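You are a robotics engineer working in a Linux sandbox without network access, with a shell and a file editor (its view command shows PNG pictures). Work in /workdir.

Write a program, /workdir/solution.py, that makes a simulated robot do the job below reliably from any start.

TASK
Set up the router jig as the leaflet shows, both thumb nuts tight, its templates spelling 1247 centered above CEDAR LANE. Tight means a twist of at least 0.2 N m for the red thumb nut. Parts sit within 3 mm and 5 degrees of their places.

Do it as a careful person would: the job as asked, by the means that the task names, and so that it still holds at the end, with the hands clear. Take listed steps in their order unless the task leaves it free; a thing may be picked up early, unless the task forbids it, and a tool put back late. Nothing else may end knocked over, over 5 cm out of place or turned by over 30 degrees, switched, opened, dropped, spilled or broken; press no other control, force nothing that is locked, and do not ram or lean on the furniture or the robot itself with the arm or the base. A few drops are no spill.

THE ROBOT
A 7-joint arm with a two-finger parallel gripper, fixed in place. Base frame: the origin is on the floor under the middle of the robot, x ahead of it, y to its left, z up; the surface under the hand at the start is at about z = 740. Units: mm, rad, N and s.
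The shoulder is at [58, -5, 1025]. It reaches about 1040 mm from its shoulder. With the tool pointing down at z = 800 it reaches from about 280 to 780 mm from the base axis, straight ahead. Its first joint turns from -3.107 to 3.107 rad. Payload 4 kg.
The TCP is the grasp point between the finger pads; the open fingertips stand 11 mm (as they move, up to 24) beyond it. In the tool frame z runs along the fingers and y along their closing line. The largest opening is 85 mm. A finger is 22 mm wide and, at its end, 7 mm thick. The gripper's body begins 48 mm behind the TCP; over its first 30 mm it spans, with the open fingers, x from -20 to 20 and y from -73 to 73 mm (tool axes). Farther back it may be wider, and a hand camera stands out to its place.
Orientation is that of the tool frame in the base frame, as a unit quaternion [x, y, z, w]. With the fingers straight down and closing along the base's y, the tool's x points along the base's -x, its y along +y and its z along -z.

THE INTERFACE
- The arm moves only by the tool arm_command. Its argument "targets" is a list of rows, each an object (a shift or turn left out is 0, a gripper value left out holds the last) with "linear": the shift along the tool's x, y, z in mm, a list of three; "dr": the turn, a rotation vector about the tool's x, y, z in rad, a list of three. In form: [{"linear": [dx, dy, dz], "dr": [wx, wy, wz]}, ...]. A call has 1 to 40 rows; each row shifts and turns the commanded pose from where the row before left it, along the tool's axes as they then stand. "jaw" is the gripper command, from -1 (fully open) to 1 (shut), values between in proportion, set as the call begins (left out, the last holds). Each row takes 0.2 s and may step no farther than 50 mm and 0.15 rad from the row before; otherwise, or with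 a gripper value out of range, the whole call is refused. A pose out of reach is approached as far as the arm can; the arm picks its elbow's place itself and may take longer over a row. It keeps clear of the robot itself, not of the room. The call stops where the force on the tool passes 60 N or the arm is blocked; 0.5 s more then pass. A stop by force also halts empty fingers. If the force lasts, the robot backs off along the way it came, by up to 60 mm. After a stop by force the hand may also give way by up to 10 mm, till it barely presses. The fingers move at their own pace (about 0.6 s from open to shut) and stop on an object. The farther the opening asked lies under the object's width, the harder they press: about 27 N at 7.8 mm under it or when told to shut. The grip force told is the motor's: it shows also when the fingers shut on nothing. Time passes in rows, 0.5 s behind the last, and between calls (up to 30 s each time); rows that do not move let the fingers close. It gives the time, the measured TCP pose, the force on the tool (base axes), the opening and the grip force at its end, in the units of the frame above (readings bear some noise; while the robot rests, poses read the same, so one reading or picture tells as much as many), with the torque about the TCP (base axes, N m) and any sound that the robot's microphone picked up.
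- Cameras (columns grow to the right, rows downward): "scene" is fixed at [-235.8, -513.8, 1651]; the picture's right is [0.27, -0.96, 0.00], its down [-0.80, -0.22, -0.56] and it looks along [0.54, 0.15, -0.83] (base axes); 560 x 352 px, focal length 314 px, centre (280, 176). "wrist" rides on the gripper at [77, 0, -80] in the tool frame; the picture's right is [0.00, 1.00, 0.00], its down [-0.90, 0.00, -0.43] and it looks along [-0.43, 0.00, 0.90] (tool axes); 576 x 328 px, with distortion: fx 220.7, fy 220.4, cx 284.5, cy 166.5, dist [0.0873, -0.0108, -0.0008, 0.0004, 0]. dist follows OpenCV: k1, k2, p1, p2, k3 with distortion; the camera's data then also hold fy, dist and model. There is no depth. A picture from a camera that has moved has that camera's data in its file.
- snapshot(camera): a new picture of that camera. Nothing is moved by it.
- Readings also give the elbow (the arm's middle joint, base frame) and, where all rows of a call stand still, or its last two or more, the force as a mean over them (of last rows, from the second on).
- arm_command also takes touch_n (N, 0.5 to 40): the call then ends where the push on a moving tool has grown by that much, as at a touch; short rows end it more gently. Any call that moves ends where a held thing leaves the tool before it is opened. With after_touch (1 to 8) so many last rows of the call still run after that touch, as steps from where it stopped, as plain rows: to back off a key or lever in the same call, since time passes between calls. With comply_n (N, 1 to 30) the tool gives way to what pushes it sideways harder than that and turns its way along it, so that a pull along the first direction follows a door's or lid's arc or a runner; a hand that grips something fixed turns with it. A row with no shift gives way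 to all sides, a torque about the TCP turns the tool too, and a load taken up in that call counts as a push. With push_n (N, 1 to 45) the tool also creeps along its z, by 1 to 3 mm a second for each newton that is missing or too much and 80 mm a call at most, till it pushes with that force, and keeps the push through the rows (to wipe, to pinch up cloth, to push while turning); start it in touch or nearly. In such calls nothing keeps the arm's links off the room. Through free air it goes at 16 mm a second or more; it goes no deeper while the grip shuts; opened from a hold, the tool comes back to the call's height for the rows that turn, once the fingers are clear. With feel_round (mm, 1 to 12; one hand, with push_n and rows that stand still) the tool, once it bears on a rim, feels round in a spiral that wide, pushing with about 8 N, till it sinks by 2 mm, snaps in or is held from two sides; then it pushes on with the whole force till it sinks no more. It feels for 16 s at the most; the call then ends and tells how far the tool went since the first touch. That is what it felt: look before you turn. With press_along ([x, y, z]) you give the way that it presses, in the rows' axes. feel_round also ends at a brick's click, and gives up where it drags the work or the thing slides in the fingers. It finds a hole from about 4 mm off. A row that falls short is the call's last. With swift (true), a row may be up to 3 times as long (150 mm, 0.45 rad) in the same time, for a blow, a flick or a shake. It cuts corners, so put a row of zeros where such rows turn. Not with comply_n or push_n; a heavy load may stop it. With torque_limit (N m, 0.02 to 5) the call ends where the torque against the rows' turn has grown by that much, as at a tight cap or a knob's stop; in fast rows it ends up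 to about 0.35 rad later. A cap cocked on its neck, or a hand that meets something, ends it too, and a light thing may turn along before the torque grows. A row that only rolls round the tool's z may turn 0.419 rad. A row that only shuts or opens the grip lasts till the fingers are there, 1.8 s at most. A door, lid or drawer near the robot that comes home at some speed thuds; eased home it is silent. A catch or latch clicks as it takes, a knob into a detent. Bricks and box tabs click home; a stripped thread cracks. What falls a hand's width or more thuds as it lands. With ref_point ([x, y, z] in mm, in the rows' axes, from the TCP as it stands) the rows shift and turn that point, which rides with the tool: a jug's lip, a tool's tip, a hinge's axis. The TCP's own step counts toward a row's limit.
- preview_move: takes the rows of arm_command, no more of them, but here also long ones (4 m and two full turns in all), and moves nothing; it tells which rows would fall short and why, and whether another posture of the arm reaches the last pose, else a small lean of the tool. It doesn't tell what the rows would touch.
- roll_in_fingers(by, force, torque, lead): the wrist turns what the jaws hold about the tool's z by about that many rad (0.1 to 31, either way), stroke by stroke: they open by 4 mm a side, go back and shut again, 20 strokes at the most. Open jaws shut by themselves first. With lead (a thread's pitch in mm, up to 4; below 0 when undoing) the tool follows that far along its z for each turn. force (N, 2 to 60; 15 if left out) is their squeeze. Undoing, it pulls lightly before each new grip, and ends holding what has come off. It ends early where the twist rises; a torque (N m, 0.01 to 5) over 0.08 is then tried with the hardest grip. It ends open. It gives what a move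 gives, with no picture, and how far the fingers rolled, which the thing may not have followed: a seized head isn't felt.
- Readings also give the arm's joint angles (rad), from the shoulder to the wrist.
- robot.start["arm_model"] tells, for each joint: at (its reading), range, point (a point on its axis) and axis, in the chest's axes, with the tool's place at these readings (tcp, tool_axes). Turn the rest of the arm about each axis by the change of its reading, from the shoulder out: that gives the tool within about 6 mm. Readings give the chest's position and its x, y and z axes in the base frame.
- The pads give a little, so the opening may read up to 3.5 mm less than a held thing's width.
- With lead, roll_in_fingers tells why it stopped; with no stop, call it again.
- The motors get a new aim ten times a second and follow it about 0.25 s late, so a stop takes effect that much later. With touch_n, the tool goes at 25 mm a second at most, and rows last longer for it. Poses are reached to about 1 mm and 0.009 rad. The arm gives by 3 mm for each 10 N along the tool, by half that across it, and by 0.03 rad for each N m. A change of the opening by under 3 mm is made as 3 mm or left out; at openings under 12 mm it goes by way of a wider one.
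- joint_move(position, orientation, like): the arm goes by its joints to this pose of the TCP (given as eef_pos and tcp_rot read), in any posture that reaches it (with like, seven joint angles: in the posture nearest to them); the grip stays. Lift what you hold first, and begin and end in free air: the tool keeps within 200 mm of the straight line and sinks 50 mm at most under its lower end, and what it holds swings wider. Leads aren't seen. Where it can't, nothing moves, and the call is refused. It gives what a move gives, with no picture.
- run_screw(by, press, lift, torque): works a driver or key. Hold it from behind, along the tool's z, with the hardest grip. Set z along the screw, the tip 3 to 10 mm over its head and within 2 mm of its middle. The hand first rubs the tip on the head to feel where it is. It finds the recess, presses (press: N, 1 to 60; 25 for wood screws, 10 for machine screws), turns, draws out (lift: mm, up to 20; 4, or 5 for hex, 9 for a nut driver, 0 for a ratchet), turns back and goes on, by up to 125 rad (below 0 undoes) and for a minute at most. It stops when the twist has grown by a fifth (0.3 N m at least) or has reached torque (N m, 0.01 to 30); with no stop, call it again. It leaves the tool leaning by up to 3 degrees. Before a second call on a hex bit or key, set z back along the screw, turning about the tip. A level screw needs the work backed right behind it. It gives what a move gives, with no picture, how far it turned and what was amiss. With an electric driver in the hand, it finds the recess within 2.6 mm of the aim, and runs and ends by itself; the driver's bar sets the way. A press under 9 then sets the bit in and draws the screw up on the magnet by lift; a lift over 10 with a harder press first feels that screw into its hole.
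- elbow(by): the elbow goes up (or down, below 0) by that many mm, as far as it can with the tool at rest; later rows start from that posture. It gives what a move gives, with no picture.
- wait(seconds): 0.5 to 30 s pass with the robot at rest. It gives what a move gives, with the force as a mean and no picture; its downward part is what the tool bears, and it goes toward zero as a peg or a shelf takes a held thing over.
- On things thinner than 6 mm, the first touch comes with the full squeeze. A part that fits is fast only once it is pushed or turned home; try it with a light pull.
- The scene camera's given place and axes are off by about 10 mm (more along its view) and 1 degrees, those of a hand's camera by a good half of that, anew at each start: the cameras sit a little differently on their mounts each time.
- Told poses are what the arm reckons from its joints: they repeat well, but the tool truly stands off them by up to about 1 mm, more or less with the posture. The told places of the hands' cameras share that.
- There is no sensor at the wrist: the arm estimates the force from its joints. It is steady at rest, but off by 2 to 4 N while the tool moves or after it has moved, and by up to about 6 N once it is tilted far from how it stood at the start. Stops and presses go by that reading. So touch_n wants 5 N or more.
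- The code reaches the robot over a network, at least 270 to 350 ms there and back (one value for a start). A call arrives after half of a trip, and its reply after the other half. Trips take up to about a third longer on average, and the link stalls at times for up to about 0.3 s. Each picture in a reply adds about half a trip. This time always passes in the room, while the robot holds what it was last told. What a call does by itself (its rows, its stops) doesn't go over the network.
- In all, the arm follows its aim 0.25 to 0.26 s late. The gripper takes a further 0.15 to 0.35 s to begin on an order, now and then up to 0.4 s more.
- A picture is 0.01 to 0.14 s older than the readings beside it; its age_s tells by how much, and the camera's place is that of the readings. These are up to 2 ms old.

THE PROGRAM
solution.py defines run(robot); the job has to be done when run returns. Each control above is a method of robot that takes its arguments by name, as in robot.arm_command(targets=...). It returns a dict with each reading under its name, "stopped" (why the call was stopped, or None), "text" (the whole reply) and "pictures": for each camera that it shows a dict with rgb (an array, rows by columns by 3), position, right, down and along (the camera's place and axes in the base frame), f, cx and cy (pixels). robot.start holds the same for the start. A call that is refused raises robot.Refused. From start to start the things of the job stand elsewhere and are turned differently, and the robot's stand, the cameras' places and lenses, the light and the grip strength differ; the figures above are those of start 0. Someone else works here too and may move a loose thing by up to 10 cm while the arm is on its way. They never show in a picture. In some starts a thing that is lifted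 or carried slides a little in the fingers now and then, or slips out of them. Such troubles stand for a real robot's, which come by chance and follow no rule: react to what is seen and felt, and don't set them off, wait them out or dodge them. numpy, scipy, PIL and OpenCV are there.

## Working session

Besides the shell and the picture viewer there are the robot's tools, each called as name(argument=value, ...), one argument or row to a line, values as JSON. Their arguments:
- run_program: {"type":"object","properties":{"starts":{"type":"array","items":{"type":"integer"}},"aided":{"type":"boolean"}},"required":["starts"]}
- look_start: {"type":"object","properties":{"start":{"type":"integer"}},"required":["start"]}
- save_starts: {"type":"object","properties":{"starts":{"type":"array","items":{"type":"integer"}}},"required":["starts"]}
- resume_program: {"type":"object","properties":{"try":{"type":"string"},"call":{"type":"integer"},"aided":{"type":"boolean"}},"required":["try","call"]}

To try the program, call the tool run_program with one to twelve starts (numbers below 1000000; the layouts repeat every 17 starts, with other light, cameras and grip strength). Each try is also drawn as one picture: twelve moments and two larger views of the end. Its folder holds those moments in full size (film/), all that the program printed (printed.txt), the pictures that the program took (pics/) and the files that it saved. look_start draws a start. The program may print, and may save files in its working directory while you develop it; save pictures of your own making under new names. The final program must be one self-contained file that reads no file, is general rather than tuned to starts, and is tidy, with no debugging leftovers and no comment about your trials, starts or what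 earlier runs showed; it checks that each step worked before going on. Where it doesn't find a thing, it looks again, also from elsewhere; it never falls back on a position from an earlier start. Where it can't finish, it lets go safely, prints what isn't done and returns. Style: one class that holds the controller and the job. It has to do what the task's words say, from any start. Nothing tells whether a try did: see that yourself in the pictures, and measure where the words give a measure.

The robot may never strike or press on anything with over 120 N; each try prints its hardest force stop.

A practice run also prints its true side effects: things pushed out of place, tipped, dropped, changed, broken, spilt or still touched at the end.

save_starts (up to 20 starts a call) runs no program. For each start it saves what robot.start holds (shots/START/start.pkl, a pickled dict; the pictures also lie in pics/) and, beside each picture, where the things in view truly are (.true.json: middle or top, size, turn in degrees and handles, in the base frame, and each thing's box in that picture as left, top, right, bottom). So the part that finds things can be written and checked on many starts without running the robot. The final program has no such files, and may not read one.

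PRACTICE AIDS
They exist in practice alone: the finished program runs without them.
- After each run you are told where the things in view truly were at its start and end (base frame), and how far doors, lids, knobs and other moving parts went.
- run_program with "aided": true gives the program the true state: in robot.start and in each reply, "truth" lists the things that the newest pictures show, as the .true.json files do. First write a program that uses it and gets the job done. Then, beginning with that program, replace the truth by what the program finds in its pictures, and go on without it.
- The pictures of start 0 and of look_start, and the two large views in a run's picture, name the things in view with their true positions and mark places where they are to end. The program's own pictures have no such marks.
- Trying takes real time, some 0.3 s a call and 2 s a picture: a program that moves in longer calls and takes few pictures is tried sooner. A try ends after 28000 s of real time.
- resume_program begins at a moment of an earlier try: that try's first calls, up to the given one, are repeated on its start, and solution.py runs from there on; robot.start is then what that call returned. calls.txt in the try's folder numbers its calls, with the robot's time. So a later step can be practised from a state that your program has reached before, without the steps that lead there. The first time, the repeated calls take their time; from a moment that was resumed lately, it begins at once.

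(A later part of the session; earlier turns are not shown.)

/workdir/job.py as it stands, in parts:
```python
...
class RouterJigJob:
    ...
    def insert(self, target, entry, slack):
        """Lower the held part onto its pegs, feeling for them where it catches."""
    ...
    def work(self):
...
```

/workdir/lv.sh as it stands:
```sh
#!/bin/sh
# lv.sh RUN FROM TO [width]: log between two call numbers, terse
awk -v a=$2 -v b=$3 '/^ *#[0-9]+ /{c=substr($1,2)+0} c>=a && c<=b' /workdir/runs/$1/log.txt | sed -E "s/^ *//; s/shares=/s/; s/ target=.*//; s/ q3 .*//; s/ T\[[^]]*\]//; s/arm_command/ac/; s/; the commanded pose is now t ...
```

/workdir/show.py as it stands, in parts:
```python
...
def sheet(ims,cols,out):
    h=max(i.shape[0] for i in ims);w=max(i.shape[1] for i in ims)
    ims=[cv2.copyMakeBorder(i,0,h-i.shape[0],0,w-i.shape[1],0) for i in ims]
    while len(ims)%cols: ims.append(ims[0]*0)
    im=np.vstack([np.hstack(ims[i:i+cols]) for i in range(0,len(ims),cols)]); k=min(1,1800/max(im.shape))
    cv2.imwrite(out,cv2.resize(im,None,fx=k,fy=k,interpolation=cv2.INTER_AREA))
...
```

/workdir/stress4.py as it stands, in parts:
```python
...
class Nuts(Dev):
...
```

resume_program(
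  try="038_start316",
  call=338,
)

```text
start 316: the program ran to its end; ended at 1112 s after 76 calls; force stops 0; side effects: none; picture: runs/040_start316/film.png
truly, at the start (base frame, mm): router jig bed middle [432.0, -393.0, 775.0], turned -135.0 degrees; narrow pin rail middle [279.0, -218.0, 764.0], turned -137.0 degrees; wide pin rail middle [314.0, -256.0, 764.0], turned -137.0 degrees; narrow pin rail middle [348.0, -293.0, 764.0], turned -137.0 degrees; clamp bar middle [774.0, -191.0, 752.0], turned -100.0 degrees; clamp bar middle [260.0, -693.0, 753.0], turned 156.0 degrees; number one template middle [617.0, -76.0, 753.0], turned -135.0 degrees; number two template middle [174.0, -539.0, 753.0], turned 126.0 degrees; number four template middle [473.0, -23.0, 750.0], turned 160.0 degrees; number seven template middle [73.0, -620.0, 753.0], turned -135.0 degrees; letter c template middle [57.0, -520.0, 753.0], turned -135.0 degrees; letter e template middle [613.0, 73.0, 751.0], turned 124.0 degrees; letter d template middle [216.0, -594.0, 753.0], turned -135.0 degrees; letter a template middle [634.0, -177.0, 753.0], turned -135.0 degrees; letter r template middle [100.0, -477.0, 753.0], turned -135.0 degrees; letter l template middle [559.0, -18.0, 753.0], turned -135.0 degrees
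truly, at the end (base frame, mm): router jig bed middle [432.0, -392.0, 775.0], turned -136.0 degrees; narrow pin rail middle [390.0, -350.0, 787.0], turned -136.0 degrees; wide pin rail middle [431.0, -392.0, 787.0], turned -136.0 degrees; narrow pin rail middle [473.0, -435.0, 787.0], turned -136.0 degrees; clamp bar middle [579.0, -249.0, 794.0], turned -136.0 degrees; clamp bar middle [285.0, -535.0, 794.0], turned -136.0 degrees; number one template middle [617.0, -76.0, 753.0], turned -135.0 degrees; number two template middle [174.0, -539.0, 753.0], turned 126.0 degrees; number four template middle [473.0, -23.0, 750.0], turned 160.0 degrees; number seven template middle [73.0, -620.0, 753.0], turned -135.0 degrees; letter c template middle [57.0, -520.0, 753.0], turned -135.0 degrees; letter e template middle [613.0, 73.0, 751.0], turned 124.0 degrees; letter d template middle [216.0, -594.0, 753.0], turned -135.0 degrees; letter a template middle [634.0, -177.0, 753.0], turned -135.0 degrees; letter r template middle [100.0, -477.0, 753.0], turned -135.0 degrees; letter l template middle [559.0, -18.0, 753.0], turned -135.0 degrees
done thumb nut
```

resume_program(
  try="038_start320",
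  call=326,
)

```text
start 320: the program ran to its end; ended at 1250 s after 103 calls; force stops 0; side effects: none; picture: runs/041_start320/film.png
truly, at the start (base frame, mm): router jig bed middle [467.0, -357.0, 775.0], turned -135.0 degrees; narrow pin rail middle [312.0, -179.0, 764.0], turned -134.0 degrees; wide pin rail middle [349.0, -215.0, 764.0], turned -134.0 degrees; narrow pin rail middle [385.0, -250.0, 764.0], turned -134.0 degrees; clamp bar middle [763.0, -151.0, 753.0], turned 135.0 degrees; clamp bar middle [222.0, -713.0, 753.0], turned -67.0 degrees; number one template middle [653.0, -40.0, 753.0], turned -135.0 degrees; number two template middle [193.0, -500.0, 753.0], turned -135.0 degrees; number four template middle [552.0, -25.0, 753.0], turned -135.0 degrees; number seven template middle [108.0, -585.0, 753.0], turned -135.0 degrees; letter c template middle [93.0, -484.0, 753.0], turned -135.0 degrees; letter e template middle [625.0, 86.0, 753.0], turned -129.0 degrees; letter d template middle [233.0, -564.0, 753.0], turned 89.0 degrees; letter a template middle [669.0, -142.0, 753.0], turned -135.0 degrees; letter r template middle [135.0, -442.0, 753.0], turned -135.0 degrees; letter l template middle [595.0, 18.0, 753.0], turned -135.0 degrees
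truly, at the end (base frame, mm): router jig bed middle [467.0, -357.0, 775.0], turned -135.0 degrees; narrow pin rail middle [425.0, -315.0, 787.0], turned -135.0 degrees; wide pin rail middle [467.0, -357.0, 787.0], turned -135.0 degrees; narrow pin rail middle [510.0, -399.0, 787.0], turned -135.0 degrees; clamp bar middle [612.0, -213.0, 794.0], turned 45.0 degrees; clamp bar middle [322.0, -502.0, 794.0], turned 45.0 degrees; number one template middle [653.0, -40.0, 753.0], turned -135.0 degrees; number two template middle [193.0, -500.0, 753.0], turned -135.0 degrees; number four template middle [552.0, -25.0, 753.0], turned -135.0 degrees; number seven template middle [108.0, -585.0, 753.0], turned -135.0 degrees; letter c template middle [93.0, -484.0, 753.0], turned -135.0 degrees; letter e template middle [625.0, 86.0, 753.0], turned -129.0 degrees; letter d template middle [233.0, -564.0, 753.0], turned 89.0 degrees; letter a template middle [674.0, -135.0, 753.0], turned -117.0 degrees; letter r template middle [135.0, -442.0, 753.0], turned -135.0 degrees; letter l template middle [595.0, 18.0, 753.0], turned -135.0 degrees
The thumb nut takes another try, as it is no longer where it was.
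done thumb nut
```

resume_program(
  try="038_start319",
  call=213,
)

```text
start 319: the program ran to its end; ended at 991 s after 114 calls; force stops 0; side effects: none; picture: runs/042_start319/film.png
truly, at the start (base frame, mm): router jig bed middle [432.0, -322.0, 775.0], turned -135.0 degrees; narrow pin rail middle [261.0, -168.0, 764.0], turned -133.0 degrees; wide pin rail middle [298.0, -203.0, 764.0], turned -133.0 degrees; narrow pin rail middle [335.0, -238.0, 764.0], turned -133.0 degrees; clamp bar middle [799.0, -35.0, 752.0], turned 109.0 degrees; clamp bar middle [225.0, -617.0, 753.0], turned 135.0 degrees; number one template middle [617.0, -5.0, 753.0], turned -135.0 degrees; number two template middle [158.0, -465.0, 753.0], turned -135.0 degrees; number four template middle [499.0, 0.0, 753.0], turned -83.0 degrees; number seven template middle [78.0, -558.0, 753.0], turned 101.0 degrees; letter c template middle [98.0, -431.0, 753.0], turned -54.0 degrees; letter e template middle [602.0, 95.0, 753.0], turned -135.0 degrees; letter d template middle [179.0, -554.0, 753.0], turned 141.0 degrees; letter a template middle [652.0, -151.0, 753.0], turned -60.0 degrees; letter r template middle [64.0, -362.0, 750.0], turned -25.0 degrees; letter l template middle [559.0, 53.0, 753.0], turned -135.0 degrees
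truly, at the end (base frame, mm): router jig bed middle [432.0, -322.0, 775.0], turned -135.0 degrees; narrow pin rail middle [390.0, -279.0, 787.0], turned -135.0 degrees; wide pin rail middle [431.0, -322.0, 787.0], turned -135.0 degrees; narrow pin rail middle [474.0, -364.0, 787.0], turned -135.0 degrees; clamp bar middle [287.0, -467.0, 794.0], turned 45.0 degrees; clamp bar middle [577.0, -177.0, 794.0], turned -135.0 degrees; number one template middle [617.0, -5.0, 753.0], turned -135.0 degrees; number two template middle [158.0, -465.0, 753.0], turned -135.0 degrees; number four template middle [499.0, 0.0, 753.0], turned -83.0 degrees; number seven template middle [78.0, -558.0, 753.0], turned 101.0 degrees; letter c template middle [98.0, -431.0, 753.0], turned -54.0 degrees; letter e template middle [602.0, 95.0, 753.0], turned -135.0 degrees; letter d template middle [179.0, -554.0, 753.0], turned 141.0 degrees; letter a template middle [653.0, -151.0, 753.0], turned -59.0 degrees; letter r template middle [64.0, -362.0, 750.0], turned -25.0 degrees; letter l template middle [559.0, 53.0, 753.0], turned -135.0 degrees
The thumb nut takes another try, as it is no longer where it was.
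done thumb nut
```

```bash
cd /workdir; for r in 039_start315 040_start316 041_start320 042_start319; do echo == $r; ./lv.sh $r 0 9999 | grep -E "< locate|FAILED|set_aside|N m|torque" | cut -c1-120; done; python3 - <<'X'
import glob,cv2,numpy as np
from show import *
ims=[]
for r in ('039_start315','040_start316','041_start320','042_start319'):
    f=sorted(glob.glob('runs/%s/pics/*wrist*.png'%r))[-1]; ims.append(cv2.imread(f))
sheet(ims,2,'v/a.png')
X
```

```text
== 039_start315
< locate   (-245.31 23.04 -21.99 yaw 30.24 pitch 42.53 roll 0.15)
> set_aside []
< set_aside  <thumb nut (177.28 -303.98 763.30 y-133.87 t0.09)> 
< locate   (19.24 -193.68 -14.68 yaw 1.16 pitch -0.00 roll 0.00)
< locate   (-204.83 -0.03 42.07 yaw 59.95 pitch -0.00 roll -0.00)
#247 636s roll_in_fingers {by: 15, lead: 1.0, torque: 0.4} -> [470.6, -283.3, 824.8] F[-0.6, 0.1, -0.5] w38.4
#250 700s roll_in_fingers {by: 15, lead: 1.0, torque: 0.4} -> [469.7, -282.4, 825.4] F[-0.9, 1.1, 0.1] w38.4
#252 767s roll_in_fingers {by: 15, lead: 1.0, torque: 0.4} -> [470.3, -282.5, 827.1] F[-0.8, 0.5, -0.9] w39.1
TEXT mean force: [-0.82, 0.62, -0.87] | fingers rolled: 10.332 | strokes: 6 | stopped: the twist at the wrist rose to th
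#254 770s ac[12] {torque_limit: 0.25} -> [470.3, -282.5, 827.1] F[-0.5, 0.2, -0.5] w24.1
TEXT stopped in row 2: the torque grew by the amount asked
< locate   (-204.75 -0.28 35.10 yaw 59.95 pitch -0.00 roll -0.00)
== 040_start316
< locate   (61.57 -110.80 -26.74 yaw 83.16 pitch 88.76 roll 178.79)
> set_aside []
< set_aside  <thumb nut (313.57 -255.40 764.53 y-167.62 t20.11)> 
< locate   (-13.70 -177.04 -15.35 yaw -31.58 pitch -0.02 roll 0.02)
< locate   (205.03 -0.21 41.89 yaw -29.85 pitch -0.02 roll 0.02)
#388 937s roll_in_fingers {by: 15, lead: 1.0, torque: 0.4} -> [284.0, -534.6, 827.0] F[1.2, -2.4, -0.9] w38.0
#389 1009s roll_in_fingers {by: 15, lead: 1.0, torque: 0.4} -> [284.2, -534.7, 824.7] F[-0.2, -1.6, -1.3] w36.0
#393 1067s roll_in_fingers {by: 15, lead: 1.0, torque: 0.4} -> [284.1, -534.9, 826.5] F[0.0, -0.5, -1.7] w36.0
TEXT mean force: [0.5, -0.62, -1.27] | fingers rolled: 8.081 | strokes: 6 | stopped: the twist at the wrist rose to the 
#395 1069s ac[12] {torque_limit: 0.25} -> [284.2, -534.9, 826.5] F[0.1, -0.1, -0.6] w24.1
TEXT stopped in row 2: the torque grew by the amount asked
< locate   (205.27 -0.02 36.38 yaw -29.85 pitch -0.02 roll 0.02)
== 041_start320
< locate   (-149.50 -49.26 11.67 yaw 90.89 pitch 85.27 roll -179.67)
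> set_aside []
< set_aside  <thumb nut (349.51 -214.87 767.53 y45.52 t11.53)> 
< locate   (-14.02 -184.30 -13.78 yaw -179.48 pitch -0.00 roll -0.00)
< locate   (-205.46 -0.29 42.94 yaw 178.54 pitch -0.00 roll -0.00)
#408 1072s roll_in_fingers {by: 15, lead: 1.0, torque: 0.4} -> [613.0, -212.2, 825.6] F[-0.4, -0.3, -0.9] w38.3
#409 1133s roll_in_fingers {by: 15, lead: 1.0, torque: 0.4} -> [611.6, -212.0, 823.5] F[-2.3, -0.3, 0.3] w38.3
#411 1208s roll_in_fingers {by: 15, lead: 1.0, torque: 0.4} -> [612.2, -212.0, 825.8] F[-1.1, -1.9, 0.9] w39.1
TEXT mean force: [-1.17, -1.76, 0.61] | fingers rolled: 10.245 | strokes: 7 | stopped: the twist at the wrist rose to th
#413 1210s ac[12] {torque_limit: 0.25} -> [612.2, -212.0, 825.9] F[1.3, -1.1, 0.0] w24.1
TEXT stopped in row 2: the torque grew by the amount asked
< locate   (-205.11 -0.16 35.71 yaw 178.54 pitch -0.00 roll -0.00)
== 042_start319
< locate   (-247.74 5.41 -25.84 yaw -3.97 pitch 78.74 roll 179.67)
> set_aside []
< set_aside  <thumb nut (299.42 -204.16 764.24 y46.66 t18.21)> 
< locate   (14.80 -176.91 -29.55 yaw -178.33 pitch 0.01 roll -179.99)
> set_aside []
< set_aside  <thumb nut (300.56 -204.11 765.45 y-11.43 t96.59)> 
< locate   (32.46 -190.30 -14.59 yaw 119.21 pitch 0.01 roll -0.00)
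< locate   (-205.38 -0.38 43.73 yaw 149.87 pitch 0.01 roll 0.00)
#303 818s roll_in_fingers {by: 15, lead: 1.0, torque: 0.4} -> [577.7, -177.5, 823.7] F[0.3, 0.8, 0.3] w38.4
#305 881s roll_in_fingers {by: 15, lead: 1.0, torque: 0.4} -> [577.9, -176.9, 824.4] F[1.7, 1.9, 0.6] w38.4
#307 946s roll_in_fingers {by: 15, lead: 1.0, torque: 0.4} -> [577.5, -177.2, 826.2] F[1.3, 0.1, -0.2] w38.7
TEXT mean force: [1.15, 0.1, -0.29] | fingers rolled: 9.634 | strokes: 6 | stopped: the twist at the wrist rose to the t
#309 949s ac[12] {torque_limit: 0.25} -> [577.5, -177.1, 826.2] F[1.4, 1.1, -0.2] w25.2
TEXT stopped in row 2: the torque grew by the amount asked
< locate   (-174.05 123.73 41.16 yaw -89.57 pitch -0.01 roll 0.01)
```

View /workdir/v/a.png

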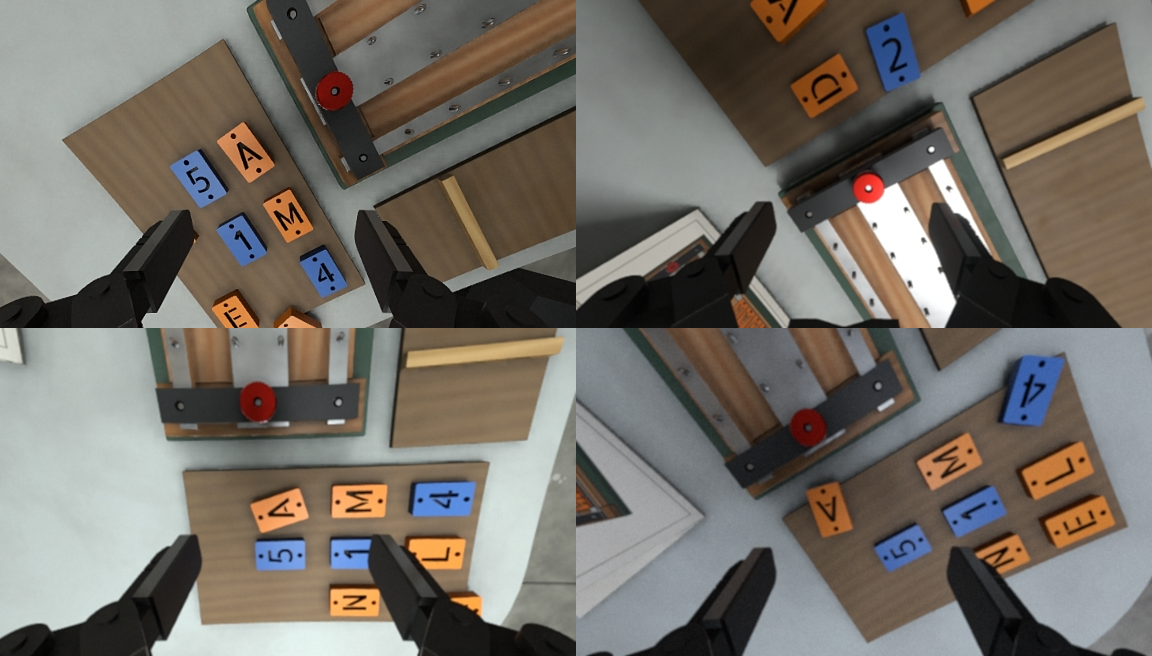

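```bash
cd /workdir; grep -E "< measure" runs/042_start319/log.txt | tail -2 | cut -c1-140; cat > solution.py <<'X'
import sys; sys.path.insert(0,'/workdir')
from stress4 import *
def run(robot):
    Nuts(robot).work()
X
```

```text
  < measure  <(577.58 -177.21 821.17 y14.85 t0.00) score=0.67 shares=[0.   0.5  0.68]> 
  < measure  <(577.83 -177.24 812.98 y14.85 t0.00) score=0.68 shares=[0.   0.66 0.68]> 
```

run_program(
  starts=[323,324,325,326,327,328,329,330,331,332],
)

```text
start 323: the program ran to its end; ended at 931 s after 368 calls; force stops 0; side effects: none; picture: runs/043_start323/film.png
truly, at the start (base frame, mm): router jig bed middle [397.0, -357.0, 775.0], turned -135.0 degrees; narrow pin rail middle [230.0, -191.0, 764.0], turned -135.0 degrees; wide pin rail middle [266.0, -227.0, 764.0], turned -135.0 degrees; narrow pin rail middle [303.0, -263.0, 764.0], turned -135.0 degrees; clamp bar middle [692.0, -151.0, 753.0], turned 135.0 degrees; clamp bar middle [186.0, -658.0, 753.0], turned 137.0 degrees; number one template middle [582.0, -40.0, 753.0], turned -135.0 degrees; number two template middle [113.0, -508.0, 753.0], turned -133.0 degrees; number four template middle [455.0, -37.0, 753.0], turned 155.0 degrees; number seven template middle [31.0, -596.0, 753.0], turned -133.0 degrees; letter c template middle [29.0, -500.0, 753.0], turned 46.0 degrees; letter e template middle [566.0, 60.0, 753.0], turned -135.0 degrees; letter d template middle [153.0, -594.0, 753.0], turned -78.0 degrees; letter a template middle [598.0, -142.0, 753.0], turned -135.0 degrees; letter r template middle [53.0, -452.0, 753.0], turned -133.0 degrees; letter l template middle [487.0, 57.0, 751.0], turned -159.0 degrees
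truly, at the end (base frame, mm): router jig bed middle [396.0, -357.0, 775.0], turned -135.0 degrees; narrow pin rail middle [355.0, -315.0, 787.0], turned -135.0 degrees; wide pin rail middle [397.0, -357.0, 787.0], turned -135.0 degrees; narrow pin rail middle [439.0, -399.0, 787.0], turned -135.0 degrees; clamp bar middle [542.0, -212.0, 794.0], turned 45.0 degrees; clamp bar middle [252.0, -502.0, 794.0], turned -135.0 degrees; number one template middle [581.0, -41.0, 753.0], turned -135.0 degrees; number two template middle [113.0, -508.0, 753.0], turned -133.0 degrees; number four template middle [455.0, -37.0, 753.0], turned 154.0 degrees; number seven template middle [31.0, -596.0, 753.0], turned -133.0 degrees; letter c template middle [29.0, -500.0, 753.0], turned 46.0 degrees; letter d template middle [154.0, -586.0, 753.0], turned -85.0 degrees; letter r template middle [53.0, -452.0, 753.0], turned -133.0 degrees; letter a template middle [72.0, -552.0, 753.0], turned -133.0 degrees; letter e template middle [-69.0, -506.0, 751.0], turned 125.0 degrees; red thumb nut middle [251.0, -502.0, 812.0], turned -56.0 degrees
The thumb nut takes another try, as dropped on purpose.
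The thumb nut takes another try, as dropped on purpose.
The thumb nut takes another try, as dropped on purpose.
The thumb nut takes another try, as it is no longer where it was.
The thumb nut takes another try, as dropped on purpose.
The thumb nut takes another try, as dropped on purpose.
The jig is set up: 1247 above CEDAR LANE, both nuts tight.

start 324: the program ran to its end; ended at 933 s after 385 calls; force stops 0; side effects: none; picture: runs/043_start324/film.png
truly, at the start (base frame, mm): router jig bed middle [483.0, 78.0, 775.0], turned -90.0 degrees; narrow pin rail middle [258.0, 82.0, 764.0], turned -90.0 degrees; wide pin rail middle [309.0, 83.0, 764.0], turned -90.0 degrees; narrow pin rail middle [360.0, 83.0, 764.0], turned -90.0 degrees; clamp bar middle [554.0, 541.0, 752.0], turned -177.0 degrees; clamp bar middle [546.0, -288.0, 753.0], turned 178.0 degrees; number one template middle [390.0, 433.0, 753.0], turned -90.0 degrees; number two template middle [406.0, -222.0, 753.0], turned 97.0 degrees; number four template middle [308.0, 373.0, 753.0], turned -90.0 degrees; number seven template middle [504.0, -293.0, 753.0], turned -4.0 degrees; letter c template middle [299.0, -243.0, 753.0], turned -158.0 degrees; letter e template middle [289.0, 537.0, 751.0], turned -66.0 degrees; letter d template middle [475.0, -225.0, 753.0], turned -92.0 degrees; letter a template middle [473.0, 373.0, 753.0], turned -90.0 degrees; letter r template middle [381.0, -347.0, 753.0], turned -57.0 degrees; letter l template middle [308.0, 433.0, 753.0], turned -90.0 degrees
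truly, at the end (base frame, mm): router jig bed middle [483.0, 78.0, 775.0], turned -90.0 degrees; narrow pin rail middle [257.0, 83.0, 764.0], turned -90.0 degrees; wide pin rail middle [380.0, 80.0, 763.0], turned -90.0 degrees; narrow pin rail middle [356.0, 83.0, 764.0], turned -90.0 degrees; clamp bar middle [554.0, 541.0, 752.0], turned -177.0 degrees; clamp bar middle [546.0, -288.0, 753.0], turned 178.0 degrees; number one template middle [390.0, 433.0, 753.0], turned -90.0 degrees; number two template middle [406.0, -222.0, 753.0], turned 97.0 degrees; number four template middle [308.0, 373.0, 753.0], turned -90.0 degrees; number seven template middle [504.0, -293.0, 753.0], turned -4.0 degrees; letter c template middle [299.0, -243.0, 753.0], turned -158.0 degrees; letter e template middle [289.0, 537.0, 751.0], turned -66.0 degrees; letter d template middle [475.0, -225.0, 753.0], turned -92.0 degrees; letter a template middle [473.0, 373.0, 753.0], turned -90.0 degrees; letter r template middle [381.0, -347.0, 753.0], turned -57.0 degrees; letter l template middle [308.0, 433.0, 753.0], turned -90.0 degrees
The wide rail takes another try, as a move was stopped: stopped in row 9: the held thing left the tool; the commanded pose is now the measured one.
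The wide rail takes another try, as the fingers met something.
The wide rail takes another try, as the fingers met something.
The wide rail takes another try, as the fingers met something.
The wide rail takes another try, as the fingers met something.
The wide rail takes another try, as the fingers met something.
The wide rail takes another try, as the fingers met something.
The wide rail takes another try, as the fingers met something.
The wide rail takes another try, as the fingers met something.
The wide rail takes another try, as the fingers met something.
The wide rail takes another try, as the fingers met something.
The wide rail takes another try, as the fingers met something.
The wide rail takes another try, as the fingers met something.
The wide rail takes another try, as the fingers met something.
The wide rail takes another try, as the fingers met something.
The wide rail takes another try, as the fingers met something.
The wide rail takes another try, as the fingers met something.
The wide rail takes another try, as the fingers met something.
The wide rail takes another try, as the fingers met something.
The wide rail takes another try, as the fingers met something.
Stopped, as the fingers met something. Not done: wide rail, narrow rail, narrow rail, clamp bar, clamp bar, thumb nut, thumb nut.

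start 325: the program ran to its end; ended at 1311 s after 523 calls; force stops 0; side effects: none; picture: runs/043_start325/film.png
truly, at the start (base frame, mm): router jig bed middle [397.0, -428.0, 775.0], turned -135.0 degrees; narrow pin rail middle [365.0, -125.0, 763.0], turned 44.0 degrees; wide pin rail middle [273.0, -281.0, 764.0], turned -138.0 degrees; narrow pin rail middle [307.0, -319.0, 764.0], turned -138.0 degrees; clamp bar middle [692.0, -221.0, 753.0], turned 135.0 degrees; clamp bar middle [159.0, -782.0, 753.0], turned -162.0 degrees; number one template middle [582.0, -111.0, 753.0], turned -135.0 degrees; number two template middle [108.0, -562.0, 753.0], turned -131.0 degrees; number four template middle [482.0, -96.0, 753.0], turned -135.0 degrees; number seven template middle [77.0, -687.0, 753.0], turned 60.0 degrees; letter c template middle [7.0, -554.0, 753.0], turned -131.0 degrees; letter e template middle [594.0, 20.0, 752.0], turned -90.0 degrees; letter d template middle [142.0, -631.0, 753.0], turned 129.0 degrees; letter a template middle [598.0, -212.0, 753.0], turned -135.0 degrees; letter r template middle [46.0, -509.0, 753.0], turned -131.0 degrees; letter l template middle [524.0, -53.0, 753.0], turned -135.0 degrees
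truly, at the end (base frame, mm): router jig bed middle [397.0, -428.0, 775.0], turned -135.0 degrees; narrow pin rail middle [355.0, -386.0, 787.0], turned 45.0 degrees; wide pin rail middle [398.0, -428.0, 787.0], turned -135.0 degrees; narrow pin rail middle [438.0, -470.0, 787.0], turned -135.0 degrees; clamp bar middle [542.0, -283.0, 794.0], turned 45.0 degrees; clamp bar middle [251.0, -573.0, 794.0], turned -135.0 degrees; number one template middle [582.0, -111.0, 753.0], turned -135.0 degrees; number two template middle [108.0, -562.0, 753.0], turned -131.0 degrees; number four template middle [482.0, -96.0, 753.0], turned -135.0 degrees; number seven template middle [77.0, -687.0, 753.0], turned 60.0 degrees; letter c template middle [7.0, -554.0, 753.0], turned -131.0 degrees; letter d template middle [142.0, -631.0, 753.0], turned 129.0 degrees; letter a template middle [598.0, -212.0, 753.0], turned -135.0 degrees; letter r template middle [46.0, -509.0, 753.0], turned -131.0 degrees; letter a template middle [69.0, -608.0, 753.0], turned -131.0 degrees; letter e template middle [-32.0, -600.0, 753.0], turned -131.0 degrees
The clamp bar takes another try, as a move was stopped: the arm fell short.
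The thumb nut takes another try, as dropped on purpose.
The thumb nut takes another try, as dropped on purpose.
The thumb nut takes another try, as dropped on purpose.
The thumb nut takes another try, as the fingers did not close on it.
The thumb nut takes another try, as dropped on purpose.
The thumb nut takes another try, as dropped on purpose.
The thumb nut takes another try, as dropped on purpose.
The thumb nut takes another try, as dropped on purpose.
The thumb nut takes another try, as it is no longer where it was.
The thumb nut takes another try, as dropped on purpose.
The jig is set up: 1247 above CEDAR LANE, both nuts tight.

start 326: the program ran to its end; ended at 1267 s after 519 calls; force stops 0; side effects: none; picture: runs/043_start326/film.png
truly, at the start (base frame, mm): router jig bed middle [397.0, -357.0, 775.0], turned -135.0 degrees; narrow pin rail middle [214.0, -197.0, 764.0], turned -132.0 degrees; wide pin rail middle [252.0, -231.0, 764.0], turned -132.0 degrees; narrow pin rail middle [290.0, -265.0, 764.0], turned -132.0 degrees; clamp bar middle [692.0, -151.0, 753.0], turned 135.0 degrees; clamp bar middle [204.0, -688.0, 752.0], turned 115.0 degrees; number one template middle [582.0, -40.0, 753.0], turned -135.0 degrees; number two template middle [122.0, -500.0, 753.0], turned -135.0 degrees; number four template middle [482.0, -25.0, 753.0], turned -135.0 degrees; number seven template middle [-9.0, -567.0, 753.0], turned -31.0 degrees; letter c template middle [22.0, -484.0, 753.0], turned -135.0 degrees; letter e template middle [589.0, 71.0, 753.0], turned -55.0 degrees; letter d template middle [163.0, -600.0, 753.0], turned 41.0 degrees; letter a template middle [591.0, -149.0, 753.0], turned -67.0 degrees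; letter r template middle [64.0, -442.0, 753.0], turned -135.0 degrees; letter l template middle [489.0, 55.0, 752.0], turned 49.0 degrees
truly, at the end (base frame, mm): router jig bed middle [397.0, -357.0, 775.0], turned -135.0 degrees; narrow pin rail middle [355.0, -315.0, 787.0], turned -135.0 degrees; wide pin rail middle [396.0, -357.0, 787.0], turned -135.0 degrees; narrow pin rail middle [439.0, -399.0, 787.0], turned -135.0 degrees; clamp bar middle [542.0, -213.0, 794.0], turned 45.0 degrees; clamp bar middle [252.0, -502.0, 794.0], turned -135.0 degrees; number one template middle [582.0, -40.0, 753.0], turned -135.0 degrees; number two template middle [122.0, -500.0, 753.0], turned -135.0 degrees; number four template middle [482.0, -25.0, 753.0], turned -135.0 degrees; number seven template middle [-9.0, -567.0, 753.0], turned -31.0 degrees; letter c template middle [22.0, -484.0, 753.0], turned -135.0 degrees; letter e template middle [589.0, 71.0, 753.0], turned -55.0 degrees; letter d template middle [163.0, -601.0, 753.0], turned 41.0 degrees; letter a template middle [591.0, -149.0, 753.0], turned -67.0 degrees; letter r template middle [64.0, -442.0, 753.0], turned -135.0 degrees; letter l template middle [489.0, 55.0, 752.0], turned 49.0 degrees
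The thumb nut takes another try, as dropped on purpose.
The thumb nut takes another try, as dropped on purpose.
The thumb nut takes another try, as dropped on purpose.
The thumb nut takes another try, as dropped on purpose.
The thumb nut takes another try, as it is not seen under the hand.
The thumb nut takes another try, as it is not seen under the hand.
The thumb nut takes another try, as it is no longer where it was.
The thumb nut takes another try, as dropped on purpose.
The thumb nut takes another try, as dropped on purpose.
The thumb nut takes another try, as dropped on purpose.
The thumb nut takes another try, as dropped on purpose.
The jig is set up: 1247 above CEDAR LANE, both nuts tight.

start 327: the program ran to its end; ended at 1097 s after 480 calls; force stops 0; side effects: none; picture: runs/043_start327/film.png
truly, at the start (base frame, mm): router jig bed middle [483.0, 78.0, 775.0], turned -90.0 degrees; narrow pin rail middle [258.0, 64.0, 764.0], turned -91.0 degrees; wide pin rail middle [309.0, 64.0, 764.0], turned -91.0 degrees; narrow pin rail middle [360.0, 63.0, 764.0], turned -91.0 degrees; clamp bar middle [550.0, 499.0, 753.0], turned 172.0 degrees; clamp bar middle [546.0, -277.0, 753.0], turned -180.0 degrees; number one template middle [390.0, 433.0, 753.0], turned -90.0 degrees; number two template middle [358.0, -208.0, 753.0], turned 171.0 degrees; number four template middle [308.0, 373.0, 753.0], turned -90.0 degrees; number seven template middle [390.0, -337.0, 753.0], turned -90.0 degrees; letter c template middle [287.0, -258.0, 753.0], turned -116.0 degrees; letter e template middle [260.0, 490.0, 753.0], turned -75.0 degrees; letter d template middle [471.0, -286.0, 753.0], turned -74.0 degrees; letter a template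 middle [520.0, 342.0, 753.0], turned -100.0 degrees; letter r template middle [462.0, -210.0, 753.0], turned 33.0 degrees; letter l template middle [308.0, 433.0, 753.0], turned -90.0 degrees
truly, at the end (base frame, mm): router jig bed middle [483.0, 78.0, 775.0], turned -90.0 degrees; narrow pin rail middle [423.0, 78.0, 787.0], turned -90.0 degrees; wide pin rail middle [482.0, 78.0, 787.0], turned -90.0 degrees; narrow pin rail middle [543.0, 78.0, 787.0], turned -90.0 degrees; clamp bar middle [484.0, 283.0, 794.0], turned 90.0 degrees; clamp bar middle [483.0, -127.0, 794.0], turned -90.0 degrees; number one template middle [390.0, 433.0, 753.0], turned -90.0 degrees; number two template middle [358.0, -208.0, 753.0], turned 170.0 degrees; number four template middle [308.0, 373.0, 753.0], turned -90.0 degrees; number seven template middle [390.0, -337.0, 753.0], turned -90.0 degrees; letter c template middle [287.0, -258.0, 753.0], turned -117.0 degrees; letter d template middle [469.0, -287.0, 753.0], turned -73.0 degrees; letter a template middle [520.0, 342.0, 753.0], turned -100.0 degrees; letter r template middle [462.0, -210.0, 753.0], turned 32.0 degrees; letter l template middle [308.0, 433.0, 753.0], turned -90.0 degrees; letter a template middle [390.0, -277.0, 753.0], turned -90.0 degrees
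The thumb nut takes another try, as dropped on purpose.
The thumb nut takes another try, as dropped on purpose.
The thumb nut takes another try, as dropped on purpose.
The thumb nut takes another try, as it is no longer where it was.
The thumb nut takes another try, as dropped on purpose.
The thumb nut takes another try, as the fingers did not close on it.
The thumb nut takes another try, as it is not seen under the hand.
The thumb nut takes another try, as the fingers did not close on it.
The thumb nut takes another try, as it is no longer where it was.
The thumb nut takes another try, as dropped on purpose.
The thumb nut takes another try, as dropped on purpose.
The thumb nut takes another try, as dropped on purpose.
The jig is set up: 1247 above CEDAR LANE, both nuts tight.

start 328: the program ran to its end; ended at 920 s after 423 calls; force stops 0; side effects: none; picture: runs/043_start328/film.png
truly, at the start (base frame, mm): router jig bed middle [361.0, -393.0, 775.0], turned -135.0 degrees; narrow pin rail middle [194.0, -239.0, 764.0], turned -134.0 degrees; wide pin rail middle [231.0, -275.0, 764.0], turned -134.0 degrees; narrow pin rail middle [268.0, -311.0, 764.0], turned -134.0 degrees; clamp bar middle [657.0, -186.0, 753.0], turned 135.0 degrees; clamp bar middle [132.0, -753.0, 753.0], turned 44.0 degrees; number one template middle [547.0, -76.0, 753.0], turned -135.0 degrees; number two template middle [189.0, -653.0, 753.0], turned 7.0 degrees; number four template middle [446.0, -60.0, 753.0], turned -135.0 degrees; number seven template middle [27.0, -672.0, 753.0], turned -28.0 degrees; letter c template middle [-14.0, -520.0, 753.0], turned -135.0 degrees; letter e template middle [530.0, 43.0, 753.0], turned 93.0 degrees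; letter d template middle [146.0, -594.0, 753.0], turned -135.0 degrees; letter a template middle [552.0, -174.0, 753.0], turned -74.0 degrees; letter r template middle [29.0, -477.0, 753.0], turned -135.0 degrees; letter l template middle [468.0, 0.0, 753.0], turned 42.0 degrees
truly, at the end (base frame, mm): router jig bed middle [361.0, -392.0, 775.0], turned -135.0 degrees; narrow pin rail middle [318.0, -350.0, 787.0], turned -135.0 degrees; wide pin rail middle [362.0, -392.0, 787.0], turned -135.0 degrees; narrow pin rail middle [404.0, -435.0, 787.0], turned -135.0 degrees; clamp bar middle [506.0, -248.0, 794.0], turned 45.0 degrees; clamp bar middle [216.0, -538.0, 794.0], turned 45.0 degrees; number one template middle [547.0, -76.0, 753.0], turned -135.0 degrees; number two template middle [189.0, -653.0, 753.0], turned 7.0 degrees; number four template middle [446.0, -60.0, 753.0], turned -135.0 degrees; number seven template middle [27.0, -672.0, 753.0], turned -28.0 degrees; letter c template middle [-14.0, -520.0, 753.0], turned -135.0 degrees; letter e template middle [530.0, 43.0, 753.0], turned 93.0 degrees; letter d template middle [145.0, -595.0, 753.0], turned -135.0 degrees; letter a template middle [552.0, -174.0, 753.0], turned -74.0 degrees; letter r template middle [29.0, -477.0, 753.0], turned -135.0 degrees; letter l template middle [468.0, 0.0, 753.0], turned 42.0 degrees
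The thumb nut takes another try, as dropped on purpose.
The thumb nut takes another try, as dropped on purpose.
The thumb nut takes another try, as dropped on purpose.
The thumb nut takes another try, as dropped on purpose.
The thumb nut takes another try, as dropped on purpose.
The thumb nut takes another try, as dropped on purpose.
The thumb nut takes another try, as dropped on purpose.
The thumb nut takes another try, as dropped on purpose.
The jig is set up: 1247 above CEDAR LANE, both nuts tight.

start 329: the program ran to its end; ended at 1015 s after 460 calls; force stops 0; side effects: none; picture: runs/043_start329/film.png
truly, at the start (base frame, mm): router jig bed middle [413.0, -365.0, 775.0], turned -135.0 degrees; narrow pin rail middle [213.0, -198.0, 764.0], turned -136.0 degrees; wide pin rail middle [248.0, -234.0, 764.0], turned -136.0 degrees; narrow pin rail middle [284.0, -271.0, 764.0], turned -136.0 degrees; clamp bar middle [755.0, -112.0, 753.0], turned -74.0 degrees; clamp bar middle [190.0, -653.0, 753.0], turned 135.0 degrees; number one template middle [582.0, -40.0, 753.0], turned -135.0 degrees; number two template middle [122.0, -500.0, 753.0], turned -135.0 degrees; number four template middle [432.0, -32.0, 751.0], turned 40.0 degrees; number seven template middle [0.0, -561.0, 753.0], turned -126.0 degrees; letter c template middle [22.0, -484.0, 753.0], turned -135.0 degrees; letter e template middle [561.0, 107.0, 753.0], turned 131.0 degrees; letter d template middle [50.0, -620.0, 753.0], turned 148.0 degrees; letter a template middle [598.0, -142.0, 753.0], turned -135.0 degrees; letter r template middle [64.0, -442.0, 753.0], turned -135.0 degrees; letter l template middle [482.0, 18.0, 753.0], turned 175.0 degrees
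truly, at the end (base frame, mm): router jig bed middle [413.0, -365.0, 775.0], turned -135.0 degrees; narrow pin rail middle [371.0, -323.0, 787.0], turned -135.0 degrees; wide pin rail middle [413.0, -364.0, 787.0], turned -135.0 degrees; narrow pin rail middle [456.0, -407.0, 787.0], turned -135.0 degrees; clamp bar middle [558.0, -220.0, 794.0], turned -135.0 degrees; clamp bar middle [269.0, -511.0, 794.0], turned -135.0 degrees; number one template middle [582.0, -40.0, 753.0], turned -135.0 degrees; number two template middle [122.0, -500.0, 753.0], turned -135.0 degrees; number seven template middle [0.0, -561.0, 753.0], turned -126.0 degrees; letter c template middle [22.0, -484.0, 753.0], turned -135.0 degrees; letter e template middle [561.0, 107.0, 753.0], turned 131.0 degrees; letter d template middle [50.0, -620.0, 753.0], turned 148.0 degrees; letter r template middle [64.0, -442.0, 753.0], turned -135.0 degrees; letter a template middle [109.0, -561.0, 753.0], turned -126.0 degrees; letter n template middle [624.0, 2.0, 753.0], turned -135.0 degrees; letter e template middle [-71.0, -504.0, 752.0], turned -18.0 degrees
The thumb nut takes another try, as dropped on purpose.
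The thumb nut takes another try, as it is no longer where it was.
The thumb nut takes another try, as dropped on purpose.
The thumb nut takes another try, as dropped on purpose.
The thumb nut takes another try, as dropped on purpose.
The thumb nut takes another try, as dropped on purpose.
The thumb nut takes another try, as dropped on purpose.
The thumb nut takes another try, as dropped on purpose.
The thumb nut takes another try, as dropped on purpose.
The jig is set up: 1247 above CEDAR LANE, both nuts tight.

start 330: the program ran to its end; ended at 880 s after 392 calls; force stops 0; side effects: none; picture: runs/043_start330/film.png
truly, at the start (base frame, mm): router jig bed middle [397.0, -428.0, 775.0], turned -135.0 degrees; narrow pin rail middle [235.0, -247.0, 764.0], turned -137.0 degrees; wide pin rail middle [269.0, -285.0, 764.0], turned -137.0 degrees; narrow pin rail middle [304.0, -323.0, 764.0], turned -137.0 degrees; clamp bar middle [731.0, -240.0, 752.0], turned -172.0 degrees; clamp bar middle [194.0, -713.0, 753.0], turned 139.0 degrees; number one template middle [592.0, -87.0, 753.0], turned -90.0 degrees; number two template middle [116.0, -565.0, 753.0], turned -131.0 degrees; number four template middle [482.0, -96.0, 753.0], turned -135.0 degrees; number seven template middle [40.0, -686.0, 753.0], turned 139.0 degrees; letter c template middle [15.0, -556.0, 753.0], turned -131.0 degrees; letter e template middle [612.0, 4.0, 751.0], turned 170.0 degrees; letter d template middle [179.0, -620.0, 753.0], turned -131.0 degrees; letter a template middle [598.0, -212.0, 753.0], turned -135.0 degrees; letter r template middle [55.0, -511.0, 753.0], turned -131.0 degrees; letter l template middle [524.0, -53.0, 753.0], turned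 -135.0 degrees
truly, at the end (base frame, mm): router jig bed middle [397.0, -428.0, 775.0], turned -135.0 degrees; narrow pin rail middle [354.0, -385.0, 787.0], turned -135.0 degrees; wide pin rail middle [396.0, -427.0, 787.0], turned -135.0 degrees; narrow pin rail middle [439.0, -471.0, 787.0], turned -135.0 degrees; clamp bar middle [542.0, -283.0, 794.0], turned -135.0 degrees; clamp bar middle [252.0, -572.0, 794.0], turned -135.0 degrees; number one template middle [592.0, -87.0, 753.0], turned -90.0 degrees; number two template middle [116.0, -565.0, 753.0], turned -131.0 degrees; number four template middle [482.0, -96.0, 753.0], turned -135.0 degrees; number seven template middle [40.0, -686.0, 753.0], turned 139.0 degrees; letter c template middle [15.0, -556.0, 753.0], turned -131.0 degrees; letter e template middle [612.0, 4.0, 751.0], turned 170.0 degrees; letter d template middle [179.0, -620.0, 753.0], turned -131.0 degrees; letter a template middle [600.0, -211.0, 753.0], turned -134.0 degrees; letter r template middle [55.0, -511.0, 753.0], turned -131.0 degrees; letter l template middle [524.0, -53.0, 753.0], turned -135.0 degrees
The thumb nut takes another try, as dropped on purpose.
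The thumb nut takes another try, as dropped on purpose.
The thumb nut takes another try, as dropped on purpose.
The thumb nut takes another try, as it is not seen under the hand.
The thumb nut takes another try, as dropped on purpose.
The thumb nut takes another try, as dropped on purpose.
The thumb nut takes another try, as dropped on purpose.
The jig is set up: 1247 above CEDAR LANE, both nuts tight.

start 331: the program ran to its end; ended at 1200 s after 536 calls; force stops 0; side effects: none; picture: runs/043_start331/film.png
truly, at the start (base frame, mm): router jig bed middle [432.0, -322.0, 775.0], turned -135.0 degrees; narrow pin rail middle [259.0, -172.0, 764.0], turned -136.0 degrees; wide pin rail middle [295.0, -209.0, 764.0], turned -136.0 degrees; narrow pin rail middle [330.0, -246.0, 764.0], turned -136.0 degrees; clamp bar middle [785.0, -89.0, 753.0], turned -55.0 degrees; clamp bar middle [240.0, -632.0, 753.0], turned 136.0 degrees; number one template middle [617.0, -5.0, 753.0], turned -135.0 degrees; number two template middle [170.0, -480.0, 753.0], turned -134.0 degrees; number four template middle [501.0, 14.0, 753.0], turned 123.0 degrees; number seven template middle [86.0, -566.0, 753.0], turned -134.0 degrees; letter c template middle [69.0, -466.0, 753.0], turned -134.0 degrees; letter e template middle [590.0, 166.0, 750.0], turned -158.0 degrees; letter d template middle [214.0, -581.0, 753.0], turned -59.0 degrees; letter a template middle [634.0, -106.0, 753.0], turned -135.0 degrees; letter r template middle [72.0, -386.0, 751.0], turned -37.0 degrees; letter l template middle [574.0, 79.0, 753.0], turned -170.0 degrees
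truly, at the end (base frame, mm): router jig bed middle [432.0, -322.0, 775.0], turned -135.0 degrees; narrow pin rail middle [389.0, -280.0, 787.0], turned -135.0 degrees; wide pin rail middle [432.0, -322.0, 787.0], turned -135.0 degrees; narrow pin rail middle [474.0, -363.0, 787.0], turned -135.0 degrees; clamp bar middle [577.0, -177.0, 794.0], turned -135.0 degrees; clamp bar middle [287.0, -467.0, 794.0], turned -135.0 degrees; number one template middle [617.0, -5.0, 753.0], turned -135.0 degrees; number two template middle [170.0, -480.0, 753.0], turned -134.0 degrees; number four template middle [501.0, 14.0, 753.0], turned 123.0 degrees; number seven template middle [86.0, -566.0, 753.0], turned -134.0 degrees; letter c template middle [69.0, -466.0, 753.0], turned -134.0 degrees; letter e template middle [590.0, 166.0, 750.0], turned -158.0 degrees; letter d template middle [214.0, -581.0, 753.0], turned -59.0 degrees; letter a template middle [637.0, -102.0, 753.0], turned -130.0 degrees; letter r template middle [72.0, -386.0, 751.0], turned -37.0 degrees; letter l template middle [574.0, 79.0, 753.0], turned -170.0 degrees
The thumb nut takes another try, as it is not seen under the hand.
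The thumb nut takes another try, as it is no longer where it was.
The thumb nut takes another try, as dropped on purpose.
The thumb nut takes another try, as dropped on purpose.
The thumb nut takes another try, as dropped on purpose.
The thumb nut takes another try, as dropped on purpose.
The thumb nut takes another try, as a move was stopped: stopped in row 9: the held thing left the tool; the commanded pose is now the measured one.
The thumb nut takes another try, as dropped on purpose.
The thumb nut takes another try, as dropped on purpose.
The thumb nut takes another try, as dropped on purpose.
The thumb nut takes another try, as dropped on purpose.
The jig is set up: 1247 above CEDAR LANE, both nuts tight.

start 332: the program ran to its end; ended at 1187 s after 537 calls; force stops 0; side effects: none; picture: runs/043_start332/film.png
truly, at the start (base frame, mm): router jig bed middle [326.0, -428.0, 775.0], turned -135.0 degrees; narrow pin rail middle [140.0, -270.0, 764.0], turned -134.0 degrees; wide pin rail middle [177.0, -305.0, 764.0], turned -134.0 degrees; narrow pin rail middle [214.0, -340.0, 764.0], turned -134.0 degrees; clamp bar middle [621.0, -221.0, 753.0], turned 135.0 degrees; clamp bar middle [174.0, -720.0, 752.0], turned 95.0 degrees; number one template middle [511.0, -111.0, 753.0], turned -135.0 degrees; number two template middle [51.0, -571.0, 753.0], turned -135.0 degrees; number four template middle [411.0, -96.0, 753.0], turned -135.0 degrees; number seven template middle [-33.0, -655.0, 753.0], turned -135.0 degrees; letter c template middle [-49.0, -555.0, 753.0], turned -135.0 degrees; letter e template middle [496.0, -11.0, 753.0], turned -135.0 degrees; letter d template middle [72.0, -788.0, 753.0], turned 41.0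 degrees; letter a template middle [527.0, -212.0, 753.0], turned -135.0 degrees; letter r template middle [-31.0, -497.0, 753.0], turned 37.0 degrees; letter l template middle [417.0, -10.0, 751.0], turned -116.0 degrees
truly, at the end (base frame, mm): router jig bed middle [326.0, -428.0, 775.0], turned -135.0 degrees; narrow pin rail middle [283.0, -385.0, 787.0], turned -135.0 degrees; wide pin rail middle [325.0, -428.0, 787.0], turned -135.0 degrees; narrow pin rail middle [368.0, -470.0, 787.0], turned -135.0 degrees; clamp bar middle [471.0, -283.0, 794.0], turned 46.0 degrees; clamp bar middle [180.0, -573.0, 794.0], turned -135.0 degrees; number one template middle [511.0, -111.0, 753.0], turned -135.0 degrees; number two template middle [52.0, -571.0, 753.0], turned -135.0 degrees; number four template middle [411.0, -96.0, 753.0], turned -135.0 degrees; number seven template middle [-33.0, -656.0, 753.0], turned -135.0 degrees; letter c template middle [-49.0, -555.0, 753.0], turned -135.0 degrees; letter e template middle [496.0, -11.0, 753.0], turned -135.0 degrees; letter d template middle [74.0, -801.0, 753.0], turned 43.0 degrees; letter a template middle [527.0, -212.0, 753.0], turned -135.0 degrees; letter r template middle [-30.0, -497.0, 753.0], turned 37.0 degrees; letter l template middle [417.0, -10.0, 751.0], turned -116.0 degrees
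The thumb nut takes another try, as dropped on purpose.
The thumb nut takes another try, as dropped on purpose.
The thumb nut takes another try, as dropped on purpose.
The thumb nut takes another try, as dropped on purpose.
The thumb nut takes another try, as the fingers did not close on it.
The thumb nut takes another try, as the fingers did not close on it.
The thumb nut takes another try, as dropped on purpose.
The thumb nut takes another try, as it is not seen under the hand.
The thumb nut takes another try, as the fingers did not close on it.
The thumb nut takes another try, as the fingers met something.
The thumb nut takes another try, as the fingers did not close on it.
The thumb nut takes another try, as it is no longer where it was.
The thumb nut takes another try, as it is no longer where it was.
The thumb nut takes another try, as dropped on purpose.
The thumb nut takes another try, as dropped on purpose.
The thumb nut takes another try, as dropped on purpose.
The jig is set up: 1247 above CEDAR LANE, both nuts tight.
```

```bash
cd /workdir; grep CHECKPOINT runs/043_start324/log.txt | cut -c1-60; ./lv.sh 043_start324 60 400 | grep -E "plan|< locate|FAILED|TEXT" | cut -c1-120 | head -48; grep -n "held thing left" runs/043_start324/log.txt | head -1
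```

```text
CHECKPOINT 0 survey [0] real 0s cpu 0s
CHECKPOINT 40 install [<wide rail>] real 152s cpu 26s
 CHECKPOINT 54 insert [(482.80 77.72 789.28 y-89.99 t0.01), 
 CHECKPOINT 55 recover [] real 184s cpu 28s
< locate   (23.86 -139.71 -45.90 yaw 146.40 pitch -22.22 roll 0.28)
< plan  <hold=(-0.00 37.50 -1.00 y180.00 t90.00) opening=20.00 depth=8.50 cost=43.85> 
TEXT stopped in row 5: TOUCH
< locate   (8.18 -154.00 -65.33 yaw 169.83 pitch -20.72 roll 18.64)
< plan  <hold=(-7.09 38.43 -1.00 y17.19 t90.00) opening=20.00 depth=8.50 cost=53.75> 
TEXT stopped in row 5: TOUCH
< locate   (20.46 -138.59 -41.50 yaw 172.30 pitch 0.01 roll -0.01)
< plan  <hold=(7.09 38.43 -1.00 y162.81 t90.00) opening=20.00 depth=8.50 cost=59.26> 
TEXT stopped in row 5: TOUCH
< locate   (42.64 -127.73 -16.69 yaw 123.52 pitch -52.06 roll 30.71)
< plan  <hold=(-0.00 37.50 -5.00 y180.00 t90.00) opening=20.00 depth=8.50 cost=68.23> 
TEXT stopped in row 3: TOUCH
< locate   (-14.73 -120.98 -18.50 yaw 168.77 pitch -6.01 roll -0.01)
< plan  <hold=(0.00 37.50 -1.00 y0.00 t90.00) opening=20.00 depth=8.50 cost=74.22> 
TEXT stopped in row 5: TOUCH
< locate   (-18.86 -127.55 -29.33 yaw 163.04 pitch -13.45 roll 55.72)
< plan  <hold=(-7.09 36.43 -5.00 y17.19 t90.00) opening=20.00 depth=8.50 cost=80.40> 
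TEXT stopped in row 3: TOUCH
< locate   (-2.08 -104.41 -14.33 yaw -0.00 pitch -0.17 roll 60.26)
< plan  <hold=(7.09 38.43 -5.00 y162.81 t90.00) opening=20.00 depth=8.50 cost=85.60> 
TEXT stopped in row 3: TOUCH
< locate   (14.97 -141.04 -50.70 yaw 154.12 pitch -13.40 roll -11.67)
< plan  <hold=(7.09 38.43 -1.00 y162.81 t90.00) opening=20.00 depth=8.50 cost=94.72> 
TEXT stopped in row 4: TOUCH
< locate   (21.40 -138.60 -30.74 yaw 178.94 pitch -1.13 roll 18.59)
< plan  <hold=(-7.09 38.43 -1.00 y17.19 t90.00) opening=20.00 depth=8.50 cost=99.06> 
TEXT stopped in row 5: TOUCH
< locate   (36.11 -145.59 -44.47 yaw 149.89 pitch -29.19 roll -8.47)
< plan  <hold=(0.00 37.50 -5.00 y0.00 t90.00) opening=20.00 depth=8.50 cost=107.59> 
TEXT stopped in row 4: TOUCH
< locate   (31.69 -134.21 -31.99 yaw 143.04 pitch -40.99 roll 27.62)
< plan  <hold=(0.00 37.50 -9.00 y0.00 t90.00) opening=20.00 depth=8.50 cost=112.98> 
TEXT stopped in row 3: TOUCH
< locate   (-2.54 -104.45 -14.16 yaw -0.03 pitch -0.17 roll 60.10)
< plan  <hold=(7.09 36.43 -9.00 y162.81 t90.00) opening=20.00 depth=8.50 cost=119.12> 
TEXT stopped in row 3: TOUCH
< locate   (21.83 -136.62 -28.89 yaw 179.27 pitch 0.01 roll -0.00)
< plan  <hold=(-7.09 36.43 -9.00 y17.19 t90.00) opening=20.00 depth=8.50 cost=123.81> 
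TEXT stopped in row 3: TOUCH
< locate   (20.28 -129.47 -22.47 yaw 151.98 pitch -22.18 roll -17.49)
< plan  <hold=(7.09 36.43 -5.00 y162.81 t90.00) opening=20.00 depth=8.50 cost=130.15> 
TEXT stopped in row 3: TOUCH
< locate   (35.07 -128.52 -20.92 yaw 150.88 pitch -35.13 roll -1.48)
< plan  <hold=(-7.09 36.43 -5.00 y17.19 t90.00) opening=20.00 depth=8.50 cost=135.40> 
TEXT stopped in row 3: TOUCH
< locate   (-2.38 -104.84 -14.03 yaw -0.05 pitch -0.03 roll 59.78)
< plan  <hold=(0.00 37.50 -1.00 y0.00 t90.00) opening=20.00 depth=8.50 cost=139.28> 
TEXT stopped in row 5: TOUCH
92:        TEXT stopped in row 9: the held thing left the tool; the commanded pose is now the measured one
```

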